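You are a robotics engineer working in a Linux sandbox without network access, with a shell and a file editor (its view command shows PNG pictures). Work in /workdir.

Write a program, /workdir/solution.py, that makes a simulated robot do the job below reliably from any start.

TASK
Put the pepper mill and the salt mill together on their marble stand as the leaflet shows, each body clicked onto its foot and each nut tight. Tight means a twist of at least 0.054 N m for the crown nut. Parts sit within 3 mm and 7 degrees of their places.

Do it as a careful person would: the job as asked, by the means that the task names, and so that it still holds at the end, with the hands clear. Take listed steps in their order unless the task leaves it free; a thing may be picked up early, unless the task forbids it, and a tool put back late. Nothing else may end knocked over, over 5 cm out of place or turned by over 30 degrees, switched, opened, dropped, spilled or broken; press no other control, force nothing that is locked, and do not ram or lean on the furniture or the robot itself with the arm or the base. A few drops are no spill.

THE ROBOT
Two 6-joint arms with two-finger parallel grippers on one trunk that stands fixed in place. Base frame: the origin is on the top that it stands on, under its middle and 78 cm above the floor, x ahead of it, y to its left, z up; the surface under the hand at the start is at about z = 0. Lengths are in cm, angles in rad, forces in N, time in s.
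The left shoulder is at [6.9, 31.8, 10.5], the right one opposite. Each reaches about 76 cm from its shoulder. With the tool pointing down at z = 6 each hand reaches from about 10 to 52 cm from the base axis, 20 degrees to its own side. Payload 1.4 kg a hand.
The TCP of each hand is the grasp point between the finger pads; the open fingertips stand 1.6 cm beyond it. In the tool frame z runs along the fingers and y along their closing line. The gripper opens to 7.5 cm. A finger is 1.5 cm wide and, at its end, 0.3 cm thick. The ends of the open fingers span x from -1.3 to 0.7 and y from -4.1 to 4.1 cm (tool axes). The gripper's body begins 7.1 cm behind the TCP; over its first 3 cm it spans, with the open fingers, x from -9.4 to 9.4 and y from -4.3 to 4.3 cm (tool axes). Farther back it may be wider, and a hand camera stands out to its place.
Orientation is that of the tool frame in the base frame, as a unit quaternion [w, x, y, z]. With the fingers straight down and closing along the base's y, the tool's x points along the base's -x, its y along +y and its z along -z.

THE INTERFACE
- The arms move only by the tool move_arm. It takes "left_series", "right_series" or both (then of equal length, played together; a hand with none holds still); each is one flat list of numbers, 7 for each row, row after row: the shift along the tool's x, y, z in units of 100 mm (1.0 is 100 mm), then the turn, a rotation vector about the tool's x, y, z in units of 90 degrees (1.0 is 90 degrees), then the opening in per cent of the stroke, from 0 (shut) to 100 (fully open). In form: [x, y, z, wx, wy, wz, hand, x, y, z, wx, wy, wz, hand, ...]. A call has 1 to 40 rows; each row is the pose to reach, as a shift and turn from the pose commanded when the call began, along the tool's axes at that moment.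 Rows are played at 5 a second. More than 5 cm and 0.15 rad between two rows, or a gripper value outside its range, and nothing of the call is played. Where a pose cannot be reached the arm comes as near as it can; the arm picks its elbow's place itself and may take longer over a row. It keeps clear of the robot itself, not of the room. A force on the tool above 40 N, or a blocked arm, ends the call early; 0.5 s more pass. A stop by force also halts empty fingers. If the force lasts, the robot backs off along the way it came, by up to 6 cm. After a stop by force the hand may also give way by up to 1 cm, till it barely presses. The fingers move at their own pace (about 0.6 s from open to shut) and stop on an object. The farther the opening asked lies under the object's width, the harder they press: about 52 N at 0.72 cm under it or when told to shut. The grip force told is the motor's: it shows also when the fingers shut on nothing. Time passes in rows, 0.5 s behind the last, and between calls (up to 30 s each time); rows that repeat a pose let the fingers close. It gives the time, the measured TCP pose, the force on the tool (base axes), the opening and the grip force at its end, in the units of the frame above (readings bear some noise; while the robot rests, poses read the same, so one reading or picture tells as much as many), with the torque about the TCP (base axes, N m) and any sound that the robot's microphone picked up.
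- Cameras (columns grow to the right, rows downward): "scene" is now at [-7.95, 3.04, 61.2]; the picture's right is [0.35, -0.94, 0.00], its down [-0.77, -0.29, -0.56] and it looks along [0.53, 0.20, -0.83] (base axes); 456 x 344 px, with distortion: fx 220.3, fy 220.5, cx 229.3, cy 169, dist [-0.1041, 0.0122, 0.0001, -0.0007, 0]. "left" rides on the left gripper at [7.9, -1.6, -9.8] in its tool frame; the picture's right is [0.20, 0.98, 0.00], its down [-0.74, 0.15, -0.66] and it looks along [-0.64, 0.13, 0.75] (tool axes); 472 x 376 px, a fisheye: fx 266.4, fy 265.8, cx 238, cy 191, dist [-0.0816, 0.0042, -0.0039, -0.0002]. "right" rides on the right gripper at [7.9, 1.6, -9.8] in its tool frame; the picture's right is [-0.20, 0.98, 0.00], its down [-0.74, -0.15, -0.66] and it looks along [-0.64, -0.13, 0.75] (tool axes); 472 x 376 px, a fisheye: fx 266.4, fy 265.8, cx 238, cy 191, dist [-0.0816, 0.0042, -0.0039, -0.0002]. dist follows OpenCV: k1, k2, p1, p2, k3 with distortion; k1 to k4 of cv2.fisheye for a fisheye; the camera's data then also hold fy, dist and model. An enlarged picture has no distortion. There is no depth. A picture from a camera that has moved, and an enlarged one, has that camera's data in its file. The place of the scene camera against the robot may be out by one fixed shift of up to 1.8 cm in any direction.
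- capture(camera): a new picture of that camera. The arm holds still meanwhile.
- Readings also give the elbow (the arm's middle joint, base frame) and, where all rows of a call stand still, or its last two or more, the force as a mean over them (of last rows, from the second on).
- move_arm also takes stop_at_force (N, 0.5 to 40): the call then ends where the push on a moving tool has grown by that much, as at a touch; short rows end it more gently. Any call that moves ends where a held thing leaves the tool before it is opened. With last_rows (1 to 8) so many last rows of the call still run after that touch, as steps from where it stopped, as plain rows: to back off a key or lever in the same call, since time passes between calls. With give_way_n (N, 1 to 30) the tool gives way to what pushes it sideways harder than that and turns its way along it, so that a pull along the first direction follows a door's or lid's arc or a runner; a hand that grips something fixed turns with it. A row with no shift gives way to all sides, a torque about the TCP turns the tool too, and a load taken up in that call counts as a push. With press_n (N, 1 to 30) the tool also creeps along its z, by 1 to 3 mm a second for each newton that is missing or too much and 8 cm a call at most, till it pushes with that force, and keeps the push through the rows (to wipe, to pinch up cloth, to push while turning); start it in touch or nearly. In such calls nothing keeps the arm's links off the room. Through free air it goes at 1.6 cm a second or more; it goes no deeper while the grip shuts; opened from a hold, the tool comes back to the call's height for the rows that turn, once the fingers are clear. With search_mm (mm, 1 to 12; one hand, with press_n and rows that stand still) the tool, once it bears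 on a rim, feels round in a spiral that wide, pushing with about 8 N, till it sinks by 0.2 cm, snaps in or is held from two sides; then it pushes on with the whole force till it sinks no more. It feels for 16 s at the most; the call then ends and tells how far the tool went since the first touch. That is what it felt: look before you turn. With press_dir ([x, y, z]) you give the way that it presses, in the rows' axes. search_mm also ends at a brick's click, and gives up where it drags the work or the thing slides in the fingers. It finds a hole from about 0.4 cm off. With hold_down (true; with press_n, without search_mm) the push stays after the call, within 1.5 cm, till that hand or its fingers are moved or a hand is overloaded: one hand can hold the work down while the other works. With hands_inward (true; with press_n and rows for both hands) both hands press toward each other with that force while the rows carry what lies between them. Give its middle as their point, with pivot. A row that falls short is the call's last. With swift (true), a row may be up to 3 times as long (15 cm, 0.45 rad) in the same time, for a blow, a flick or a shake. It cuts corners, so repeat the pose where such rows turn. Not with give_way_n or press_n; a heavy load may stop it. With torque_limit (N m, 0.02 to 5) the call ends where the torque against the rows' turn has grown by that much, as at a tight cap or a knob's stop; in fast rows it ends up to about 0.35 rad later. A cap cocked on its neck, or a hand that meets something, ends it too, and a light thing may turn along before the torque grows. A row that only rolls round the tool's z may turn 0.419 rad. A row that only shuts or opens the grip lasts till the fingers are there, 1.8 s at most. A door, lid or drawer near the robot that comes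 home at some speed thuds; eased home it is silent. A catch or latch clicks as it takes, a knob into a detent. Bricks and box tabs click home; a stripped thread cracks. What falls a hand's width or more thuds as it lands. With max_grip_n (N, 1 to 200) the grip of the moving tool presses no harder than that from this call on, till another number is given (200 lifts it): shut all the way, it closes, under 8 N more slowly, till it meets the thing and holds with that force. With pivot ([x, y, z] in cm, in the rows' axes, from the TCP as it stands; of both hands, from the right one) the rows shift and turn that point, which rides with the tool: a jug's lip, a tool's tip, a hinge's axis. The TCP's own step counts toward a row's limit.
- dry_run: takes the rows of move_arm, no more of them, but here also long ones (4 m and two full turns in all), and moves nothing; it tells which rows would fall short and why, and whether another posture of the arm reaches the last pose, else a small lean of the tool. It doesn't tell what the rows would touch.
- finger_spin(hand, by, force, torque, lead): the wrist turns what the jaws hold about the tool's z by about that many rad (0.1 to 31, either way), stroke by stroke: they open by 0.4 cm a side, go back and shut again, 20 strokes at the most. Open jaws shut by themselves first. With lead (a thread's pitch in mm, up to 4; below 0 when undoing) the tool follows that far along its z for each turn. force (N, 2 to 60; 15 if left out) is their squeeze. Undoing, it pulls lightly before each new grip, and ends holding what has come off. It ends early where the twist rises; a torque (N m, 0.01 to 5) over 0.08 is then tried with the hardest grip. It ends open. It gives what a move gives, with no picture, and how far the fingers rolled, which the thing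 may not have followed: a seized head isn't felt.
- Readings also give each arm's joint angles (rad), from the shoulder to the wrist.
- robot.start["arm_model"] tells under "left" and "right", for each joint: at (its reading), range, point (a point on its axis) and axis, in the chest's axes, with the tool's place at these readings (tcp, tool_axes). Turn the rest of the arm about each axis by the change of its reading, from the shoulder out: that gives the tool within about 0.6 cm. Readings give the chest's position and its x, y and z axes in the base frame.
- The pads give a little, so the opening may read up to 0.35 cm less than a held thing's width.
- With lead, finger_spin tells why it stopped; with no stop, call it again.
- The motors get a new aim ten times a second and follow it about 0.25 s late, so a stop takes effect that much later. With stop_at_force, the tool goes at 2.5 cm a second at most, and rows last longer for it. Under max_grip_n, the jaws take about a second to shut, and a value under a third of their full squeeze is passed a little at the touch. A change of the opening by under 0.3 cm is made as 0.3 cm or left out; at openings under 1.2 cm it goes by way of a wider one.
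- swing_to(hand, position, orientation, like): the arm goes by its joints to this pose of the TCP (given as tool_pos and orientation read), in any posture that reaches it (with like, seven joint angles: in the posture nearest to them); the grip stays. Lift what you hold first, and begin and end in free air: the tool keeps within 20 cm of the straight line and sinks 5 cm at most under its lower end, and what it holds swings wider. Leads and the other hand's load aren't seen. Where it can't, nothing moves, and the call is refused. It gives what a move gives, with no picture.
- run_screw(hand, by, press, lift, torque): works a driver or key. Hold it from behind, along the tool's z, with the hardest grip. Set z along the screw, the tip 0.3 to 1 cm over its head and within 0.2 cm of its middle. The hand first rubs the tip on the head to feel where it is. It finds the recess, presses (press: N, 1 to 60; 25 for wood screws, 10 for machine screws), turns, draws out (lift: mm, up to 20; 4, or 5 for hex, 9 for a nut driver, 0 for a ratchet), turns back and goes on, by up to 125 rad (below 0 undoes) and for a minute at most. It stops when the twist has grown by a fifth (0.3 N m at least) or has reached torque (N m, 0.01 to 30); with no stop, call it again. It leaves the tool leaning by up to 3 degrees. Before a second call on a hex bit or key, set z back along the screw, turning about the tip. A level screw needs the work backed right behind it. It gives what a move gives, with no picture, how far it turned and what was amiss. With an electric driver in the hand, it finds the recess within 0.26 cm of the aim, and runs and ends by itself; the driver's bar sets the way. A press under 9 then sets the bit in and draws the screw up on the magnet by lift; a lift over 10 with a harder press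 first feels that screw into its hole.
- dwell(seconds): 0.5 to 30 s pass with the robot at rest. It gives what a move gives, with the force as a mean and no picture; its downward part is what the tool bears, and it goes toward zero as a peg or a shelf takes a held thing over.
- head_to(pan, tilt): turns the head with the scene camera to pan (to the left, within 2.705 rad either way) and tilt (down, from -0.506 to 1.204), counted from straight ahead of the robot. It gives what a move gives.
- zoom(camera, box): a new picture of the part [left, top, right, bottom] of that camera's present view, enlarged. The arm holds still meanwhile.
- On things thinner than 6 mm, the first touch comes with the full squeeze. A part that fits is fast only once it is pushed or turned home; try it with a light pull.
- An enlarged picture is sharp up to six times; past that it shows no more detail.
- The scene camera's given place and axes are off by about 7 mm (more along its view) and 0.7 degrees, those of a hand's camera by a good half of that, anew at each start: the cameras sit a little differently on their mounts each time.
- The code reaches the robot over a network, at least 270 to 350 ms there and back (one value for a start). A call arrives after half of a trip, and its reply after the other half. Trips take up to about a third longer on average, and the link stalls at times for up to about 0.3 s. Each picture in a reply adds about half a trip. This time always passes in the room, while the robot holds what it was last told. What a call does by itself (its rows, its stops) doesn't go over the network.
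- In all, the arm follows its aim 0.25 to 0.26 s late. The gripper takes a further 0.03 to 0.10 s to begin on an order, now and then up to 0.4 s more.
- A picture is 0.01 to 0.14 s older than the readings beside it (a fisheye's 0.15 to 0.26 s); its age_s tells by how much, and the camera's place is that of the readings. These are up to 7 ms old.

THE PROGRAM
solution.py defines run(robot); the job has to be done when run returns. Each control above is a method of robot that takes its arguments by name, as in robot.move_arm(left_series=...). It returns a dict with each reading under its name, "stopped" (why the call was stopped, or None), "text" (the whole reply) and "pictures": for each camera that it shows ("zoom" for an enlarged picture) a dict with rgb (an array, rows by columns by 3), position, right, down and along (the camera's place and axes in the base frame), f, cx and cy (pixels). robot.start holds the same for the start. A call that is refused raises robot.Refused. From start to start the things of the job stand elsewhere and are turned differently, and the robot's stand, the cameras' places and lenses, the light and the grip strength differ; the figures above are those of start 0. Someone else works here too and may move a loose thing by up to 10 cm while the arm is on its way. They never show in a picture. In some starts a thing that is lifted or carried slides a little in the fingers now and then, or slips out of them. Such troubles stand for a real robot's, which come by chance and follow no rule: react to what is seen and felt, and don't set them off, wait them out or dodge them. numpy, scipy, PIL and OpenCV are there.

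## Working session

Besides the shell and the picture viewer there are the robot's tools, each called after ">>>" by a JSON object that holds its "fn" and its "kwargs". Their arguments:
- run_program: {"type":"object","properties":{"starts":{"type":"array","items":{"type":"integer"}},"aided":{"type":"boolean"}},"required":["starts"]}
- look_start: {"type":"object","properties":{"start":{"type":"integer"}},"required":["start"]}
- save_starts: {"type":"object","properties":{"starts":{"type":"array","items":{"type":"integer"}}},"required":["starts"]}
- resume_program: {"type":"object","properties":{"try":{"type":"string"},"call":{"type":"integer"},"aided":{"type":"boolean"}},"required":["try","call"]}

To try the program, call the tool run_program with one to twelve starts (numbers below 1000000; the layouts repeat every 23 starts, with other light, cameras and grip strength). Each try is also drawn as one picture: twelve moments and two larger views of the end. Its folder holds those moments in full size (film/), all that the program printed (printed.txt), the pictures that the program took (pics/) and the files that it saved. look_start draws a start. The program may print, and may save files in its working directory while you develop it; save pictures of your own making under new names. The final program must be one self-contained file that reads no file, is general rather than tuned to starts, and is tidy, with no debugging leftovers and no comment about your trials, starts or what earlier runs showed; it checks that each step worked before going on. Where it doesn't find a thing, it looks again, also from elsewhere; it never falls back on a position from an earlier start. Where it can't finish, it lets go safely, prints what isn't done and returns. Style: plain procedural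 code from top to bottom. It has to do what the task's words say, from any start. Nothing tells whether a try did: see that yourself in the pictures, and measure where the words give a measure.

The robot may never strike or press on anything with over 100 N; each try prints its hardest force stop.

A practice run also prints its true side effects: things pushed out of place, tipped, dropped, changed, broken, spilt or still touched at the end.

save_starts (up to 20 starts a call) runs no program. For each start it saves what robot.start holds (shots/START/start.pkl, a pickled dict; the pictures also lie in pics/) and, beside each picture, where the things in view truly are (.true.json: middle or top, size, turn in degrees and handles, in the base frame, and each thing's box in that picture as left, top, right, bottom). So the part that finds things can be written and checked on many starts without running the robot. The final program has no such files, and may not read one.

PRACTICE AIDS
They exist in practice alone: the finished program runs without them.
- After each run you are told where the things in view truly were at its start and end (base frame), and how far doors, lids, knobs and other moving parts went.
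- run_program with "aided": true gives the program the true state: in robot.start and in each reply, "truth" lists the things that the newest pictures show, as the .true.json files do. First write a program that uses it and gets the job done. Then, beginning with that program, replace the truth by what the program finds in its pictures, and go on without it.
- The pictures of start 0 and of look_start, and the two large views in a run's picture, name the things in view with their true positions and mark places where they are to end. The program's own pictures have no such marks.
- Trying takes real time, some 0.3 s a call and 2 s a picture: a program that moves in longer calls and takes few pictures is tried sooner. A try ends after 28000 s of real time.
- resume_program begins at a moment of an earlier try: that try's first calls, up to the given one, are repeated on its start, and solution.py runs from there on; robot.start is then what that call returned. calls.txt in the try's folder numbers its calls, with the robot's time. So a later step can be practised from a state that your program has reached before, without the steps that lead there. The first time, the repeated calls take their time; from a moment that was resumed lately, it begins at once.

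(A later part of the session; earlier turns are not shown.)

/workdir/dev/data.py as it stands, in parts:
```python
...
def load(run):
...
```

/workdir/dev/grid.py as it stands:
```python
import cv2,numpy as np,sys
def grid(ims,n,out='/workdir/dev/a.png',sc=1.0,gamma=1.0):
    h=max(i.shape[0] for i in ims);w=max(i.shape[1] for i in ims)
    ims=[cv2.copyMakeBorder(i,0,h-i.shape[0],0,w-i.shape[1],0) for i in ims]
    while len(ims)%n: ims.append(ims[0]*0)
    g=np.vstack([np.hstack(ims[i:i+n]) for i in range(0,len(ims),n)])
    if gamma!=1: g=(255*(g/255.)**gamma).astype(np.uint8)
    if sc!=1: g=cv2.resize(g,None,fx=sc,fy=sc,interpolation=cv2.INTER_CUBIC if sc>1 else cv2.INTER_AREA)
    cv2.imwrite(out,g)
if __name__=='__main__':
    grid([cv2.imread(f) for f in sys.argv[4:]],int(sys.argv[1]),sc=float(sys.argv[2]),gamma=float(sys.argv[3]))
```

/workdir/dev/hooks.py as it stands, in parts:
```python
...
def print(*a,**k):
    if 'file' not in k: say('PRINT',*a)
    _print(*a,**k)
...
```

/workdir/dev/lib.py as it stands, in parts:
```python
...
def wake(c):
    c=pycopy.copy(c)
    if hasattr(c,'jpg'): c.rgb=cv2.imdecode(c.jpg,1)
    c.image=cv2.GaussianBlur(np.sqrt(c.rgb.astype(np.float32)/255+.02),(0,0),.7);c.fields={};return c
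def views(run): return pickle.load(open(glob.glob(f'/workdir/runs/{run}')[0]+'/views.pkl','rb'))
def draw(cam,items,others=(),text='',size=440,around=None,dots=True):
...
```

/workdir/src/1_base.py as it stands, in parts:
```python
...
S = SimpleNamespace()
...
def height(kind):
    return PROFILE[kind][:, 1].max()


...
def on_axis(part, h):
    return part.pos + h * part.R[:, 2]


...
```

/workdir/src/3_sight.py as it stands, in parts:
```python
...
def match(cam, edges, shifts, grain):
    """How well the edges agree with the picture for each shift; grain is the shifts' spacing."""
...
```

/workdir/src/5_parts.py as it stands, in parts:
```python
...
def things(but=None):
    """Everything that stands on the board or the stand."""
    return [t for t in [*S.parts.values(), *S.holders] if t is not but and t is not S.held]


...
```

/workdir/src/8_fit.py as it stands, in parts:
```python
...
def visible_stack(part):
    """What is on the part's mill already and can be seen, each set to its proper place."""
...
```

```bash
cd /workdir && for s in 3 11 13; do echo "=========== $s"; grep -n -B3 -A4 "PRINT" runs/022_start$s/trace.txt | cut -c1-260 | head -34; done
```

```text
=========== 3
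86-[197 446s] #### install salt ring
87-[199 453s] sight ring d [-0.83  1.46 -0.  ] z -0.0 s 0.28 off [-0.46  1.4  -2.44] | E[-2.   -4.11 -0.  ] y-93 t0 L-2.0
88-[199 453s] == picked the salt ring 4.98 heading 1
89:[199 453s] PRINT the salt ring is not where it was; trying again
90-[215 475s] survey 14 sbody[  4.6 -15.3] pbody[ 4.1 21. ] shead[-4.7 29.4] phead[ 3.9 29.3] sring[-11.5   0.1] pspring[-11.1  23.4] sspring[-11.   17.6] pnut[-16.5  23.2] snut[-16.   17.4]
91-[217 514s] sight ring d [0.14 0.47 0.09] z 0.09 s 0.94 off [ 0.41  0.57 -2.17] | E[0.15 0.17 0.09] y-93 t0 L-2.0
92-[219 517s] sight ring d [ 0.04  0.16 -0.03] z 0.06 s 0.92 off [0.23 0.05 0.07] | E[0.19 0.33 0.06] y-93 t0 L-2.0
93-[220 521s] trim [0.2  0.04] -> [ 0.05 -0.08] 1
--
240-[473 1171s] watch nut d [ 0.02 -0.01 -0.16] L 12.3 off [-0.15  0.14] lean [ 1.5 -0.9] tip [0. 0.] s 0.9 0.51 [0.9, 0.0] | E[-0.02  0.03  0.1 ] y-141 t1 L12.2
241-[474 1182s] STOPPED move_arm stopped in row 32 (left hand): the held thing left the tool; the commanded pose is now the measured one
242-[474 1182s]    TEXT stopped in row 32 (left hand): the held thing left the tool; the commanded pose is now the measured one
243:[475 1184s] PRINT the arm was stopped: stopped in row 32 (left hand): the held thing left the tool; the commanded pose is now the measured one; trying again
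244-[492 1207s] survey 14 pnut[-16.1  17.4] snut[  9.6 -16.4]
245-[494 1221s] sight nut d [-0.5   0.12  0.29] z 0.29 s 0.78 off [-0.34  0.25 -1.87] | E[-0.09 -0.19  0.29] y-90 t0 L-2.0
246-[496 1224s] sight nut d [-0.2   0.25  0.19] z 0.48 s 0.91 off [0.08 0.29 0.41] | E[-0.29  0.07  0.48] y-90 t0 L-2.0
247-[498 1226s] sight nut d [0.02 0.01 0.02] z 0.5 s 0.93 off [ 0.09 -0.15  0.09] | E[-0.27  0.08  0.5 ] y-90 t0 L-2.0
--
327-[657 1552s] dip 1.19 0.1
328-[659 1552s] watch nut d [ 0.31 -0.19 -0.14] L 13.56 off [ 1.37 -0.26] lean [-1.2  0.6] tip [-0.19  0.09] s 0.72 0.4 [0.9, 0.6] | E[ 0.25 -0.18 -0.25] y-103 t4 L13.8
329-[662 1557s] watch nut d [-0.49  0.31  0.14] L 14.07 off [ 0.87 -0.03] lean [ 4.6 -1.5] tip [0.23 0.1 ] s 0.92 0.62 [0.9, 0.5] | E[-0.07  0.03 -0.03] y-102 t6 L14.0
330:[662 1557s] PRINT the pepper nut does not go in; trying again
331-[683 1599s] survey 14 pnut[-16.7  17.5] snut[ 9.3 24.5]
332-[685 1612s] sight nut d [-0.26 -0.14  0.31] z 0.31 s 0.84 off [-0.1   0.06 -2.07] | E[-0.06 -0.35  0.31] y-84 t0 L-2.0
333-[687 1615s] sight nut d [-0.33  0.1   0.14] z 0.45 s 0.88 off [-0.16  0.08  0.11] | E[-0.39 -0.24  0.45] y-84 t0 L-2.0
334-[689 1623s] trim [-0.18  0.05] -> [-0.15 -0.09] 2
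--
408-[836 1922s] dip 1.26 0.13
409-[838 1922s] watch nut d [-0.68 -0.16 -0.05] L 13.71 off [ 0.45 -0.18] lean [ 3.8 -0.3] tip [-0.04 -0.03] s 0.83 0.4 [1.0, 0.5] | E[-0.7  -0.09 -0.09] y-121 t3 L13.8
410-[841 1927s] watch nut d [0.56 0.2  0.11] L 14.02 off [0.86 0.01] lean [-1.4  0.3] tip [0.04 0.05] s 0.77 0.6 [1.0, 0.5] | E[-0.26  0.1   0.02] y-121 t1 L14.0
411:[841 1927s] PRINT the pepper nut does not go in; trying again
412-[862 1968s] survey 14 pnut[-16.7  17. ] snut[  9.6 -16.5]
413-[864 1980s] sight nut d [-0.69  0.19  0.33] z 0.33 s 0.76 off [-0.54  0.36 -2.03] | E[-0.08 -0.21  0.33] y-90 t0 L-2.0
414-[866 1983s] sight nut d [-0.22  0.07  0.16] z 0.48 s 0.94 off [-0.06  0.2   0.34] | E[-0.3  -0.14  0.48] y-90 t0 L-2.0
=========== 11
16-[69 155s] #### install salt foot
17-[71 165s] sight foot d [2.21 0.31 0.19] z 0.19 s 0.34 off [ 2.49  0.15 -2.27] | E[-2.   -4.48  0.14] y-87 t0 L-2.0
18-[71 165s] == picked the salt foot 6.78 heading -8
19:[71 165s] PRINT the salt foot is not where it was; trying again
20-[95 233s] survey 14 sbody[  4.3 -15.1] pbody[ 4.2 21.1] sfoot[-8.6 -9.5] shead[-4.4 29.5] phead[ 4.  29.2] sring[-13.   -5.3] pring[-13.5  29.7] sshaft[ -3.6 -15.1] pshaft[ 5.1 13.7] pspring[-11.   23.6] sspring[-11.  18.] pnut[-16.2  17.9] snut[-16.2  23.6
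21-[97 241s] sight foot d [-0.2   0.01  0.08] z 0.08 s 0.83 off [ 0.01 -0.08 -2.47] | E[-0.11  0.12  0.03] y-87 t0 L-2.0
22-[99 244s] sight foot d [ 0.03 -0.07  0.04] z 0.12 s 0.87 off [0.12 0.01 0.26] | E[-0.09  0.06  0.07] y-87 t0 L-2.0
23-[100 246s] dip -0.26 -0.35
--
220-[443 1061s] stroke 18 0.585 1.59 25.1 [0.03, 0.03, 0.15] [-1.5, -1.5, 0.2]
221-[444 1071s] STOPPED move_arm stopped in row 34 (left hand): the held thing left the tool; the commanded pose is now the measured one
222-[444 1071s]    TEXT stopped in row 34 (left hand): the held thing left the tool; the commanded pose is now the measured one
223:[445 1072s] PRINT the arm was stopped: stopped in row 34 (left hand): the held thing left the tool; the commanded pose is now the measured one; trying again
224-[462 1094s] survey 14 pnut[-16.3  23.5] snut[  9.6 -17. ]
225-[464 1106s] sight nut d [ 0.16 -0.44  0.22] z 0.22 s 0.86 off [ 0.43 -0.24 -2.03] | E[ 0.08 -0.42  0.22] y-90 t0 L-2.0
226-[466 1108s] sight nut d [-0.05  0.05  0.1 ] z 0.32 s 0.85 off [-0.01  0.19  0.26] | E[ 0.03 -0.37  0.32] y-90 t0 L-2.0
227-[467 1111s] dip -0.26 -0.16
--
290-[592 1332s] dip 1.21 0.15
291-[594 1332s] watch nut d [-0.09 -0.22  0.03] L 13.69 off [ 1.   -0.14] lean [0.2 0.8] tip [0.   0.09] s 0.86 0.43 [1.0, 0.6] | E[-0.1  -0.13 -0.11] y-159 t3 L13.8
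292-[597 1337s] watch nut d [-0.08  0.15 -0.05] L 14.13 off [0.89 0.01] lean [ 1.8 -0.4] tip [ 0.06 -0.01] s 0.89 0.63 [1.0, 0.6] | E[-0.08 -0.1   0.03] y-159 t3 L14.1
293:[597 1337s] PRINT the pepper nut does not go in; trying again
294-[618 1375s] survey 14 pnut[-16.2  23.7] snut[  9.6 -17. ]
295-[620 1386s] sight nut d [-0.05 -0.46  0.22] z 0.22 s 0.83 off [ 0.25 -0.42 -2.19] | E[-0.13 -0.44  0.22] y-86 t0 L-2.0
296-[622 1389s] sight nut d [ 0.11 -0.01  0.04] z 0.26 s 0.84 off [0.21 0.06 0.16] | E[-0.02 -0.45  0.26] y-86 t0 L-2.0
297-[623 1393s] trim [0.2  0.02] -> [ 0.12 -0.04] 1
--
352-[730 1571s] dip 1.46 0.38
353-[732 1571s] watch nut d [-0.44 -0.07  0.06] L 13.74 off [ 0.34 -0.06] lean [ 7.9 -0.3] tip [0.06 0.01] s 0.84 0.37 [1.0, 0.6] | E[-0.55 -0.17 -0.07] y-158 t3 L13.8
354-[735 1576s] watch nut d [0.34 0.07 0.  ] L 13.94 off [0.6  0.14] lean [-1.2  0.5] tip [ 0.   -0.06] s 0.91 0.56 [0.9, 0.6] | E[-0.32 -0.05  0.04] y-158 t5 L13.8
355:[735 1576s] PRINT the pepper nut does not go in; trying again
356-[756 1614s] survey 14 pnut[-16.1  23.9] snut[  9.6 -17. ]
357-[758 1626s] sight nut d [ 0.02 -0.51  0.22] z 0.22 s 0.91 off [ 0.31 -0.52 -2.19] | E[-0.06 -0.4   0.22] y-84 t0 L-2.0
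358-[760 1628s] sight nut d [-0.01 -0.01  0.09] z 0.31 s 0.85 off [0.1  0.13 0.27] | E[-0.07 -0.41  0.31] y-84 t0 L-2.0
=========== 13
34-[99 236s] trim [0.15 0.11] -> [-0.01  0.05] 2
35-[100 237s] dip 0.23 0.07
36-[101 240s] == picked the pepper shaft 0.35 heading 74
37:[101 240s] PRINT the pepper shaft was not gripped; trying again
38-[126 312s] survey 14 pbody[ 4.4 21.5] sbody[  4.4 -15. ] shead[-4.3 29. ] phead[ 4.4 29.3] sring[-13.   -5.4] pring[-13.1  29.7] pshaft[ 5.5 13.8] sshaft[ -3.6 -15.2] pspring[-10.5  23.6] sspring[-10.7  17.9] pnut[-15.9  23.6] snut[-15.9  17.9]
39-[128 318s] sight shaft d [-0.84 -0.35 -0.05] z -0.03 s 0.94 off [ 2.93 -0.79 -2.3 ] | E[-0.27 -0.15 -0.03] y-91 t0 L-1.9
40-[130 322s] sight shaft d [ 0.27 -0.08 -0.04] z -0.07 s 0.9 off [ 0.33 -0.23 -0.12] | E[-0.   -0.26 -0.07] y-91 t0 L-1.9
41-[131 326s] trim [ 0.33 -0.23] -> [ 0.03 -0.11] 1
--
84-[209 474s] #### install salt ring
85-[211 484s] sight ring d [ 0.79 -1.54  0.02] z 0.02 s 0.25 off [ 1.15 -1.51 -2.06] | E[-0.3   8.03  0.02] y-88 t0 L-2.0
86-[211 484s] == picked the salt ring 5.0 heading -84
87:[211 484s] PRINT the salt ring is not where it was; trying again
88-[227 506s] survey 14 pbody[ 4.7 21.1] sbody[  4.5 -15.1] shead[-4.3 28.9] phead[ 4.5 29.6] sring[-11.9 -14.8] pspring[-10.8  23.7] sspring[ 9.6 26.6] pnut[-16.   17.9] snut[-16.1  23.6]
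89-[229 546s] sight ring d [-0.13 -0.07  0.07] z 0.07 s 0.9 off [ 0.01 -0.26 -2.13] | E[-0.1   0.1   0.07] y-88 t0 L-2.0
90-[231 549s] sight ring d [ 0.09 -0.01 -0.02] z 0.06 s 0.93 off [ 0.32 -0.16  0.08] | E[-0.01  0.09  0.06] y-88 t0 L-2.0
91-[232 553s] trim [ 0.3  -0.16] -> [-0.05  0.02] 1
--
114-[276 641s] #### install salt spring
115-[278 650s] sight spring d [-1.06 -1.51  0.05] z 0.05 s 0.37 off [-0.96 -1.53 -2.67] | E[19.47  7.11  0.05] y-90 t0 L-2.0
116-[278 650s] == picked the salt spring 3.05 heading -33
117:[278 650s] PRINT the salt spring is not where it was; trying again
118-[294 674s] survey 14 pbody[ 4.9 21.1] sbody[  4.5 -15.2] shead[-4.3 28.9] phead[ 5.3 29.8] sspring[-10.6  17.9] pnut[-15.8  23.6] snut[-15.9  17.9]
119-[296 701s] sight spring d [-0.4  -0.13  0.14] z 0.14 s 0.76 off [-0.26  0.36 -1.98] | E[-0.05 -0.26  0.14] y-90 t0 L-2.0
120-[298 704s] sight spring d [0.06 0.24 0.03] z 0.16 s 0.77 off [0.27 0.27 0.26] | E[ 0.01 -0.02  0.16] y-90 t0 L-2.0
121-[300 706s] sight spring d [0.13 0.01 0.1 ] z 0.26 s 0.75 off [0.19 0.05 0.05] | E[ 0.14 -0.02  0.26] y-90 t0 L-2.0
--
239-[494 1264s] stroke 22 0.545 1.59 21.8 [0.04, -0.05, 0.12] [-3.3, -1.8, -0.1]
240-[495 1273s] stroke 23 0.534 1.59 21.7 [0.05, -0.03, 0.16] [-3.6, -1.3, 0.7]
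241-[499 1276s] watch nut d [-0.14  0.15  0.25] L 12.45 off [-0.14  0.15] lean [ 1.  -0.1] tip [0. 0.] s 0.74 0.39 [1.0, 0.0] | E[-0.03 -0.05  0.25] y-147 t1 L12.2
242:[499 1276s] PRINT the pepper nut does not sit in its place; taking it again
243-[503 1283s] watch nut d [-0.11 -0.06 -0.13] L 12.32 off [-0.25  0.08] lean [0.5 0.2] tip [0. 0.] s 0.85 0.49 [1.0, 0.0] | E[-0.14 -0.11  0.12] y-147 t1 L12.2
244-[504 1290s] trim [ 0.05 -0.29] -> [-0.01 -0.04] 1
245:[505 1292s] PRINT the pepper nut does not come to its place; trying again
```

```bash
cd /workdir && cat > dev/see.py <<'E'
"""see.py COLS RADIUS RUN:N,N.. : logged fits -> dev/a.png (radius 0 = whole picture; trailing r = raw; h/s = only hand/scene)"""
from lib import *
import os
ims=[];rad=float(sys.argv[2]);size=int(os.environ.get('SZ',400))
for a in sys.argv[3:]:
    run,ns=a.split(':');V=views(run if 'start' in run else '022_start'+run)
    for n in ns.split(','):
        k=int(n.rstrip('rhs'));v=[v for v in V if v.n==k][-1]
        if v.fn=='look':
            ims.append(draw(wake(v.cams[0]),[],[],f'{run} {n}',size));continue
        vars(S).update(pickle.loads(v.post));part=S.parts[v.key]
        items=[part]+(visible_stack(part)+[S.stand] if v.fn=='watch' else [])
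        for j,c in enumerate(v.cams):
            if ('h' in n and j==1) or ('s' in n and j==0): continue
            ims.append(draw(wake(c),items,things(part),f'{run} {n} {part.kind} {getattr(part,"support",0):.2f}',size,(on_axis(part,min(1.5,height(part.kind)/2)),rad) if rad else None,'r' not in n))
montage(ims,int(sys.argv[1]))
E
cd dev && OMP_NUM_THREADS=1 python3 see.py 4 0 0:322,322r,340,342r 12:$(grep -m1 -A1 "install pepper head" ../runs/022_start12/trace.txt | tail -1 | sed 's/\[\([0-9]*\) .*/\1/')r 10:316,316r,318; grep -A40 "install pepper head" ../runs/022_start12/trace.txt | cut -c1-170
```

```text
[368 777s] #### install pepper head
[370 788s] sight head d [-1.44  0.16 -0.26] z -0.26 s 0.47 off [-1.33  0.39 -4.1 ] | E[-1.46 -0.2  -0.31] y-90 t0 L-2.0
[372 791s] sight head d [-0.64 -0.21  0.02] z -0.25 s 0.44 off [-0.56 -0.12  0.12] | E[-2.09 -0.44 -0.3 ] y-90 t0 L-2.0
[372 791s] == picked the pepper head 7.01 heading -7
[372 791s] PRINT the pepper head is not where it was; trying again
[388 817s] survey 14 shead[-3.1 29.6] phead[ 5.5 29.3] pnut[-14.9  24.2] snut[-15.2  18.5]
[390 843s] sight head d [-2.19 -0.41 -0.01] z -0.01 s 0.46 off [-2.02 -0.26 -3.49] | E[-2.01 -0.19 -0.06] y-90 t0 L-2.0
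[392 846s] sight head d [-0.47 -0.04 -0.29] z -0.3 s 0.5 off [-0.4  -0.04 -0.23] | E[-2.48 -0.25 -0.35] y-90 t0 L-2.0
[394 849s] sight head d [ 0.3   0.08 -0.09] z -0.39 s 0.55 off [0.31 0.19 0.16] | E[-2.19 -0.16 -0.44] y-90 t0 L-2.0
[395 853s] trim [0.29 0.17] -> [-0.02  0.13] 1
[396 854s] dip -0.18 -0.07
[397 858s] == picked the pepper head 0.0 heading -7
[397 858s] PRINT the pepper head was not gripped; trying again
[414 886s] survey 14 shead[-3.  29.6] phead[ 7.2 28.6] pnut[-15.1  24.2] snut[-15.4  18.5]
[416 911s] sight head d [-1.81 -0.66 -0.15] z -0.15 s 0.44 off [-1.54 -0.56 -4.31] | E[-1.49 -0.64 -0.2 ] y-122 t0 L-2.0
[416 911s] == picked the pepper head 7.01 heading -8
[416 911s] PRINT the pepper head is not where it was; trying again
[432 936s] survey 14 phead[ 7.4 28.7] shead[-3.  29.7] pnut[-15.2  24.2] snut[-15.3  18.6]
[434 961s] sight head d [-1.85 -0.67 -0.26] z -0.26 s 0.42 off [-1.75 -0.61 -4.37] | E[-1.33 -0.54 -0.31] y-122 t0 L-2.0
[434 961s] == picked the pepper head 7.01 heading -9
[434 961s] PRINT the pepper head is not where it was; trying again
[434 961s] PRINT Stopped: the pepper head could not be fitted. Not done: pepper head, salt head, pepper nut, salt nut
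[435 967s] real 2636 cpu 260
```

View /workdir/dev/a.png

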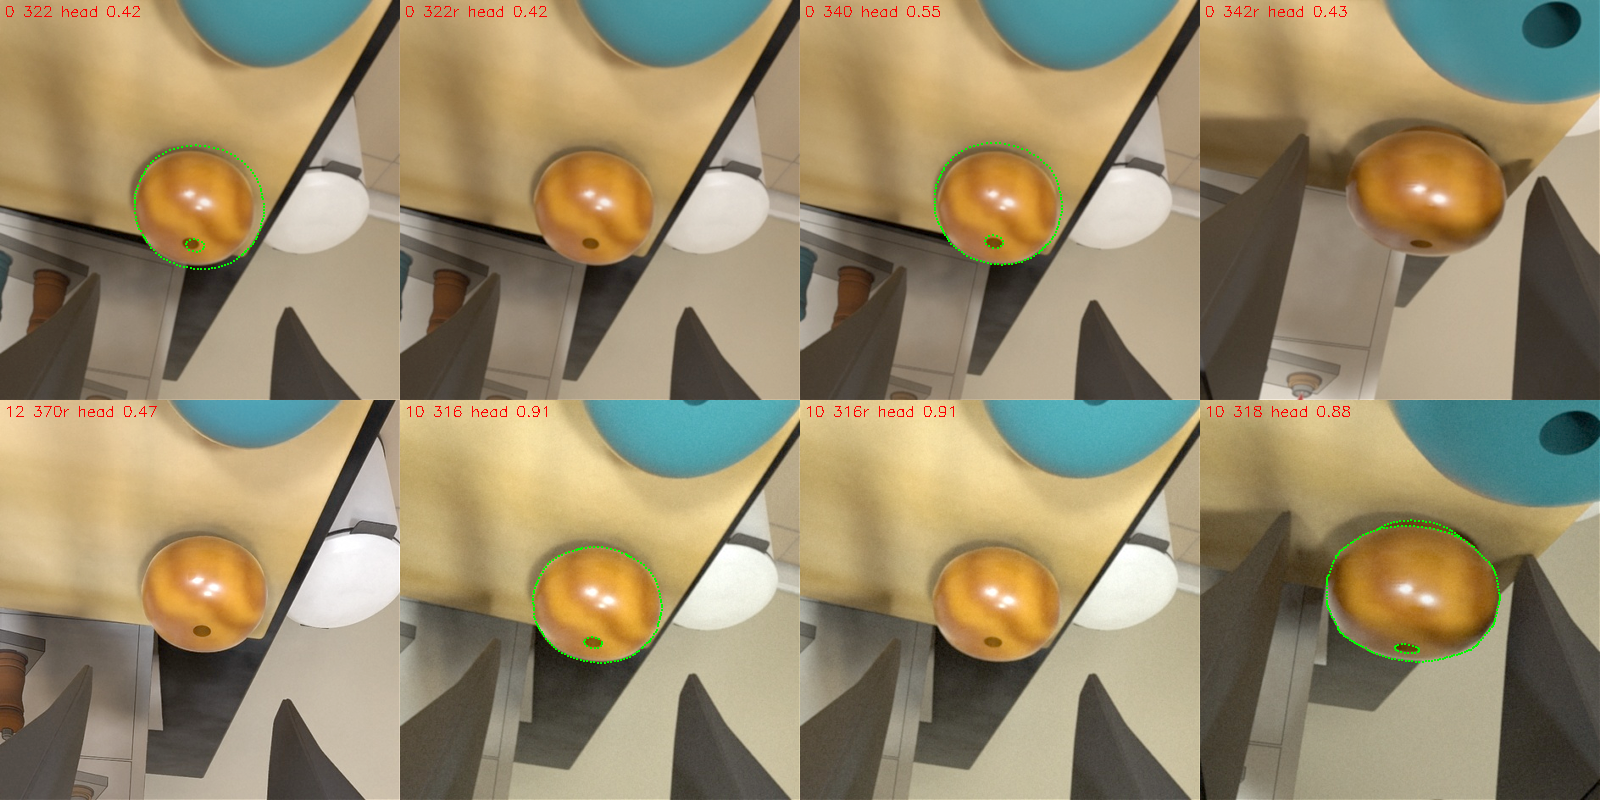

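```bash
cd /workdir/dev && cat > lg.py <<'E'
"""lg.py RUN FROM TO : calls"""
from lib import *
run=sys.argv[1];L=pickle.load(open(glob.glob('/workdir/runs/'+(run if 'start' in run else '022_start'+run))[0]+'/log.pkl','rb'))
for i in range(int(sys.argv[2]),min(len(L),int(sys.argv[3])+1)):
    n,k,r=L[i]
    if isinstance(r,str): print(i,n,'REFUSED',r);continue
    if n=='zoom': print(i,'zoom',k['camera']);continue
    print(i,n,len(k.get('left_series',[]))//7,{a:b for a,b in k.items() if a!='left_series'},'t',r['time_s'],r['left_tool_pos'],r['left_joint angles'],'F',r['left_wrist_force'],'w',r['left_gripper_width'],r['left_grip_force'],[l for l in r['text'].split('\n') if not l.startswith(('time_s','left','right','chest','head pan'))])
E
python3 lg.py 2 185 203; python3 - <<'E'
import pickle
L=pickle.load(open('/workdir/runs/022_start2/log.pkl','rb'))
print(L[0][2]['arm_model']['left']['range'])
print(L[188][2]['text'])
E
```

```text
185 move_arm 5 {} t 407.1 [31.49, 41.02, 12.27] [-0.581, -0.305, 0.0, 2.157, 0.794, 1.124, -0.644] F [0.3, -1.4, -1.5] w 4.58 0.1 []
186 zoom left
187 zoom scene
188 move_arm 13 {} t 412.4 [24.02, 31.02, 13.25] [-0.007, -0.794, 0.0, 2.351, 0.962, 1.623, 0.0] F [1.0, 1.4, 1.2] w 4.99 0.0 []
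189 zoom left
190 move_arm 12 {} t 415.8 [22.84, 31.1, 12.72] [0.014, -0.78, 0.0, 2.344, 1.021, 1.658, 0.023] F [1.6, -0.2, 1.4] w 4.99 0.2 []
191 zoom left
192 move_arm 6 {} t 418.7 [22.59, 31.44, 12.88] [-0.012, -0.768, 0.0, 2.328, 1.044, 1.644, -0.007] F [0.6, 0.7, 2.4] w 4.99 0.0 []
193 zoom left
194 move_arm 6 {} t 421.4 [22.96, 31.23, 12.94] [-0.009, -0.766, 0.0, 2.33, 1.026, 1.635, -0.002] F [1.2, 2.0, 1.8] w 4.99 0.0 []
195 zoom left
196 move_arm 6 {} t 424.1 [22.45, 31.42, 12.86] [-0.016, -0.764, 0.0, 2.327, 1.051, 1.639, -0.009] F [0.7, 1.5, 1.4] w 4.99 0.1 []
197 move_arm 15 {} t 427.9 [24.26, 31.21, 17.96] [-0.082, -0.372, 0.0, 1.892, 1.372, 1.504, -0.183] F [0.2, -0.5, -1.3] w 4.99 0.0 []
198 move_arm 15 {} t 429.2 [24.7, 31.26, 19.82] [-0.08, -0.243, 0.0, 1.726, 1.513, 1.508, -0.185] F [-1.8, -0.5, -2.3] w 4.99 0.2 []
199 move_arm 40 {} t 430.2 [27.27, 31.87, 20.88] [-0.072, -0.143, 0.0, 1.604, 1.527, 1.534, -0.227] F [-1.5, 0.4, -3.2] w 4.99 0.1 []
200 move_arm 27 {} t 436.3 [29.15, 32.29, 15.9] [-0.065, 0.101, 0.0, 1.604, 1.531, 1.553, -0.241] F [-2.6, 0.8, -2.0] w 4.99 0.1 []
201 move_arm 6 {'max_grip_n': 35} t 440.1 [25.76, 32.24, 26.4] [-0.045, -0.36, 0.0, 1.55, 1.503, 1.576, -0.297] F [-0.5, 0.2, -1.3] w 0.0 42.4 []
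202 move_arm 6 {} t 441.8 [17.5, 32.34, 33.61] [-0.176, -0.843, 0.0, 1.566, 1.443, 1.475, -0.442] F [-0.4, -0.5, 1.7] w 0.0 42.3 []
203 move_arm 2 {} t 443.3 [17.81, 32.06, 33.63] [-0.182, -0.843, 0.0, 1.573, 1.431, 1.45, -0.457] F [-0.2, -0.3, 1.5] w 1.39 0.1 []
[[-2.58309, 3.01942], [-1.53589, 2.05949], [0.0, 0.0], [0.03491, 3.05433], [-1.53589, 1.53589], [0.03491, 3.10669], [-2.05949, 2.05949]]
time_s: 412.4
left_tool_pos: [24.02, 31.02, 13.25]
left_orientation: [0.306, -0.011, 0.952, 0.027]
left_wrist_force: [1.0, 1.4, 1.2]
left_wrist_torque: [0.01, -0.02, -0.09]
left_gripper_width: 4.99
left_grip_force: 0.0
left_joint angles: [-0.007, -0.794, 0.0, 2.351, 0.962, 1.623, 0.0]
left_elbow: [-10.8, 29.91, 29.01]
left hand out of reach, approached as far as the arm can: row 7 (row 7: the arm would meet the robot's body; short by 1.2 cm and 0.035 rad)
right_tool_pos: [39.84, -29.31, 12.19]
right_orientation: [-0.009, 0.004, 1.0, 0.008]
right_wrist_force: [0.3, -0.1, 0.0]
right_wrist_torque: [-0.02, -0.02, 0.0]
right_gripper_width: 7.49
right_grip_force: 0.1
right_joint angles: [0.01, 0.452, 0.0, 1.285, 1.422, 1.555, 0.017]
right_elbow: [19.5, -29.89, 34.3]
left joints allow a turn about the tool's z of: [0.0, -2.269]
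chest position: [-0.01, -0.0, 10.5]
chest axes: [[1.0, 0.0, 0.0], [0.0, 1.0, 0.0], [0.0, 0.0, 1.0]]
head pan, tilt: [0.457, 0.86]
```

View /workdir/runs/022_start2/film.png

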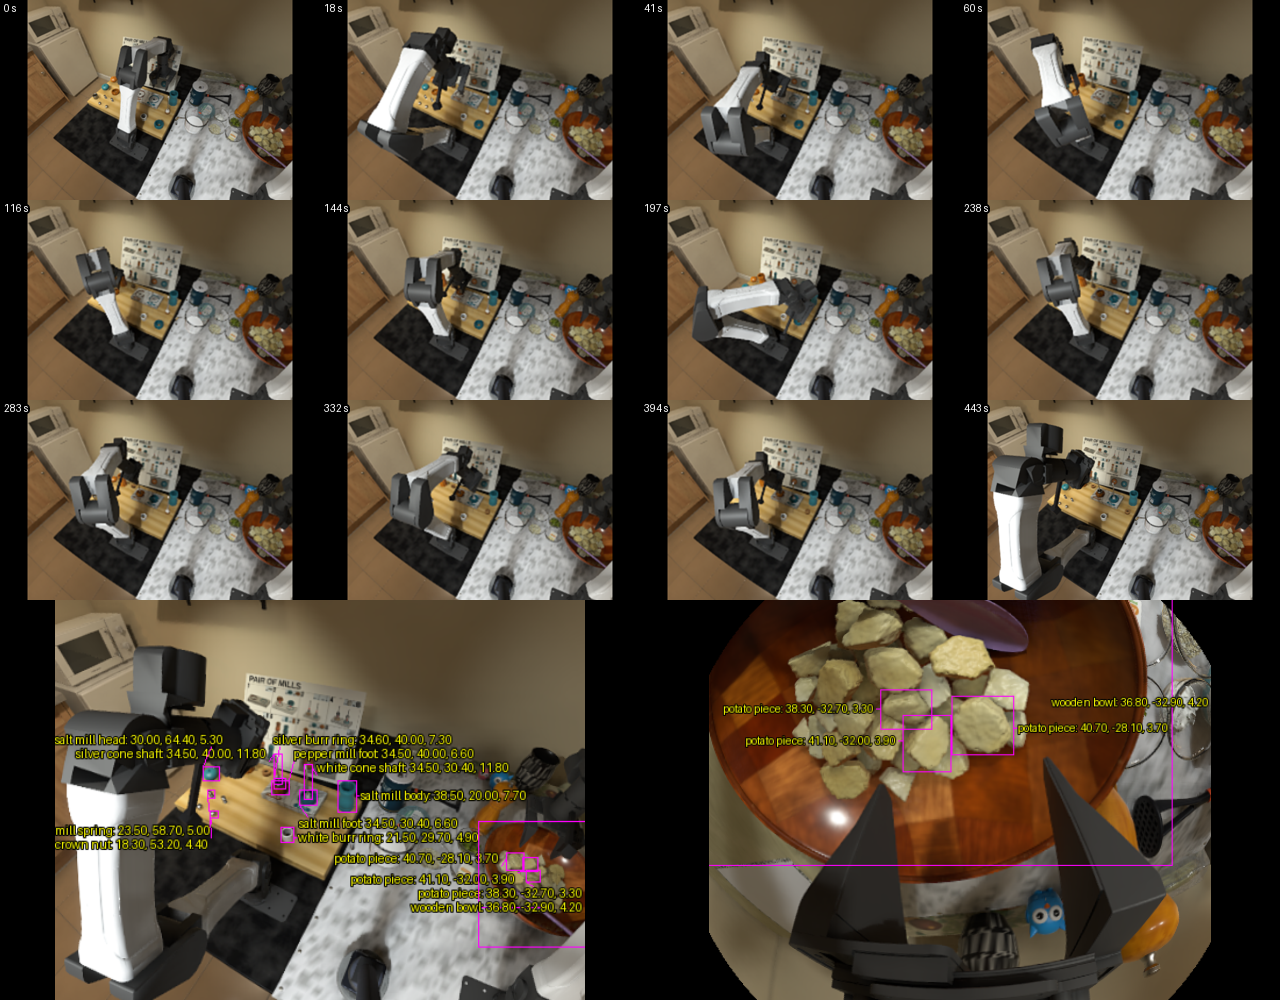

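```bash
cd /workdir/dev && python3 - <<'E'
import pickle,glob,re,collections
for d in sorted(glob.glob('/workdir/runs/02[12]_start*')):
    try:L=pickle.load(open(d+'/log.pkl','rb'))
    except Exception as e: print(d,e);continue
    c=collections.Counter()
    for i,(n,k,r) in enumerate(L):
        if isinstance(r,str) or i==0: continue
        for l in r['text'].split('\n'):
            if re.match(r'(left|right)_|time_s|chest|head pan',l) or 'times; it has' in l or 'allow a turn' in l: continue
            if 'out of reach' in l:
                print(d[-8:],i,r['left_tool_pos'],r['left_joint angles'],l[50:220])
            else: c[re.sub(r'[\d.]+','#',l)[:150]]+=1
    print(d,dict(c))
E
```

```text
/workdir/runs/021_start0 {}
/workdir/runs/021_start13 {'heard: snap': 2}
/workdir/runs/021_start2 {}
/workdir/runs/021_start8 {}
/workdir/runs/022_start0 {'heard: snap': 2}
/workdir/runs/022_start10 {'heard: snap': 2}
/workdir/runs/022_start11 {'heard: snap': 2, 'stopped in row # (left hand): the held thing left the tool; the commanded pose is now the measured one': 1}
/workdir/runs/022_start12 {'heard: snap': 2}
/workdir/runs/022_start13 {'heard: snap': 2, 'heard: thud': 2, 'stopped in row # (left hand): the held thing left the tool; the commanded pose is now the measured one': 1}
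/workdir/runs/022_start15 {}
2_start2 188 [24.02, 31.02, 13.25] [-0.007, -0.794, 0.0, 2.351, 0.962, 1.623, 0.0] rm can: row 7 (row 7: the arm would meet the robot's body; short by 1.2 cm and 0.035 rad)
2_start2 190 [22.84, 31.1, 12.72] [0.014, -0.78, 0.0, 2.344, 1.021, 1.658, 0.023] rm can: row 9 (row 9: the arm would meet the robot's body; short by 0.5 cm and 0.035 rad)
2_start2 192 [22.59, 31.44, 12.88] [-0.012, -0.768, 0.0, 2.328, 1.044, 1.644, -0.007] rm can: row 6 (row 6: the arm would meet the robot's body; short by 0.5 cm and 0.0 rad)
2_start2 198 [24.7, 31.26, 19.82] [-0.08, -0.243, 0.0, 1.726, 1.513, 1.508, -0.185] rm can: row 2 (row 2: joint 4 at its end (1 is at the shoulder); short by 2.0 cm and 0.122 rad)
2_start2 199 [27.27, 31.87, 20.88] [-0.072, -0.143, 0.0, 1.604, 1.527, 1.534, -0.227] rm can: row 1 (row 1: joint 4 at its end (1 is at the shoulder); short by 1.2 cm and 0.035 rad)
2_start2 200 [29.15, 32.29, 15.9] [-0.065, 0.101, 0.0, 1.604, 1.531, 1.553, -0.241] rm can: row 26 (row 26: joint 4 at its end (1 is at the shoulder); short by 0.3 cm and 0.052 rad)
2_start2 202 [17.5, 32.34, 33.61] [-0.176, -0.843, 0.0, 1.566, 1.443, 1.475, -0.442] rm can: row 4 (row 4: the arm can't take that pose from this posture; short by 0.4 cm and 0.017 rad)
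/workdir/runs/022_start2 {}
/workdir/runs/022_start21 {}
/workdir/runs/022_start3 {'heard: snap': 2, 'stopped in row # (left hand): the held thing left the tool; the commanded pose is now the measured one': 1}
/workdir/runs/022_start4 {}
/workdir/runs/022_start6 {'heard: thud': 1, 'stopped in row # (left hand): the held thing left the tool; the commanded pose is now the measured one': 1}
2_start8 439 [22.56, 38.32, 6.17] [-0.52, -0.548, 0.0, 2.477, 0.838, 1.388, -0.492] rm can: row 6 (row 6: the arm would meet the robot's body; short by 0.3 cm and 0.0 rad)
/workdir/runs/022_start8 {'heard: snap': 2, 'stopped in row # (left hand): the held thing left the tool; the commanded pose is now the measured one': 1}
```

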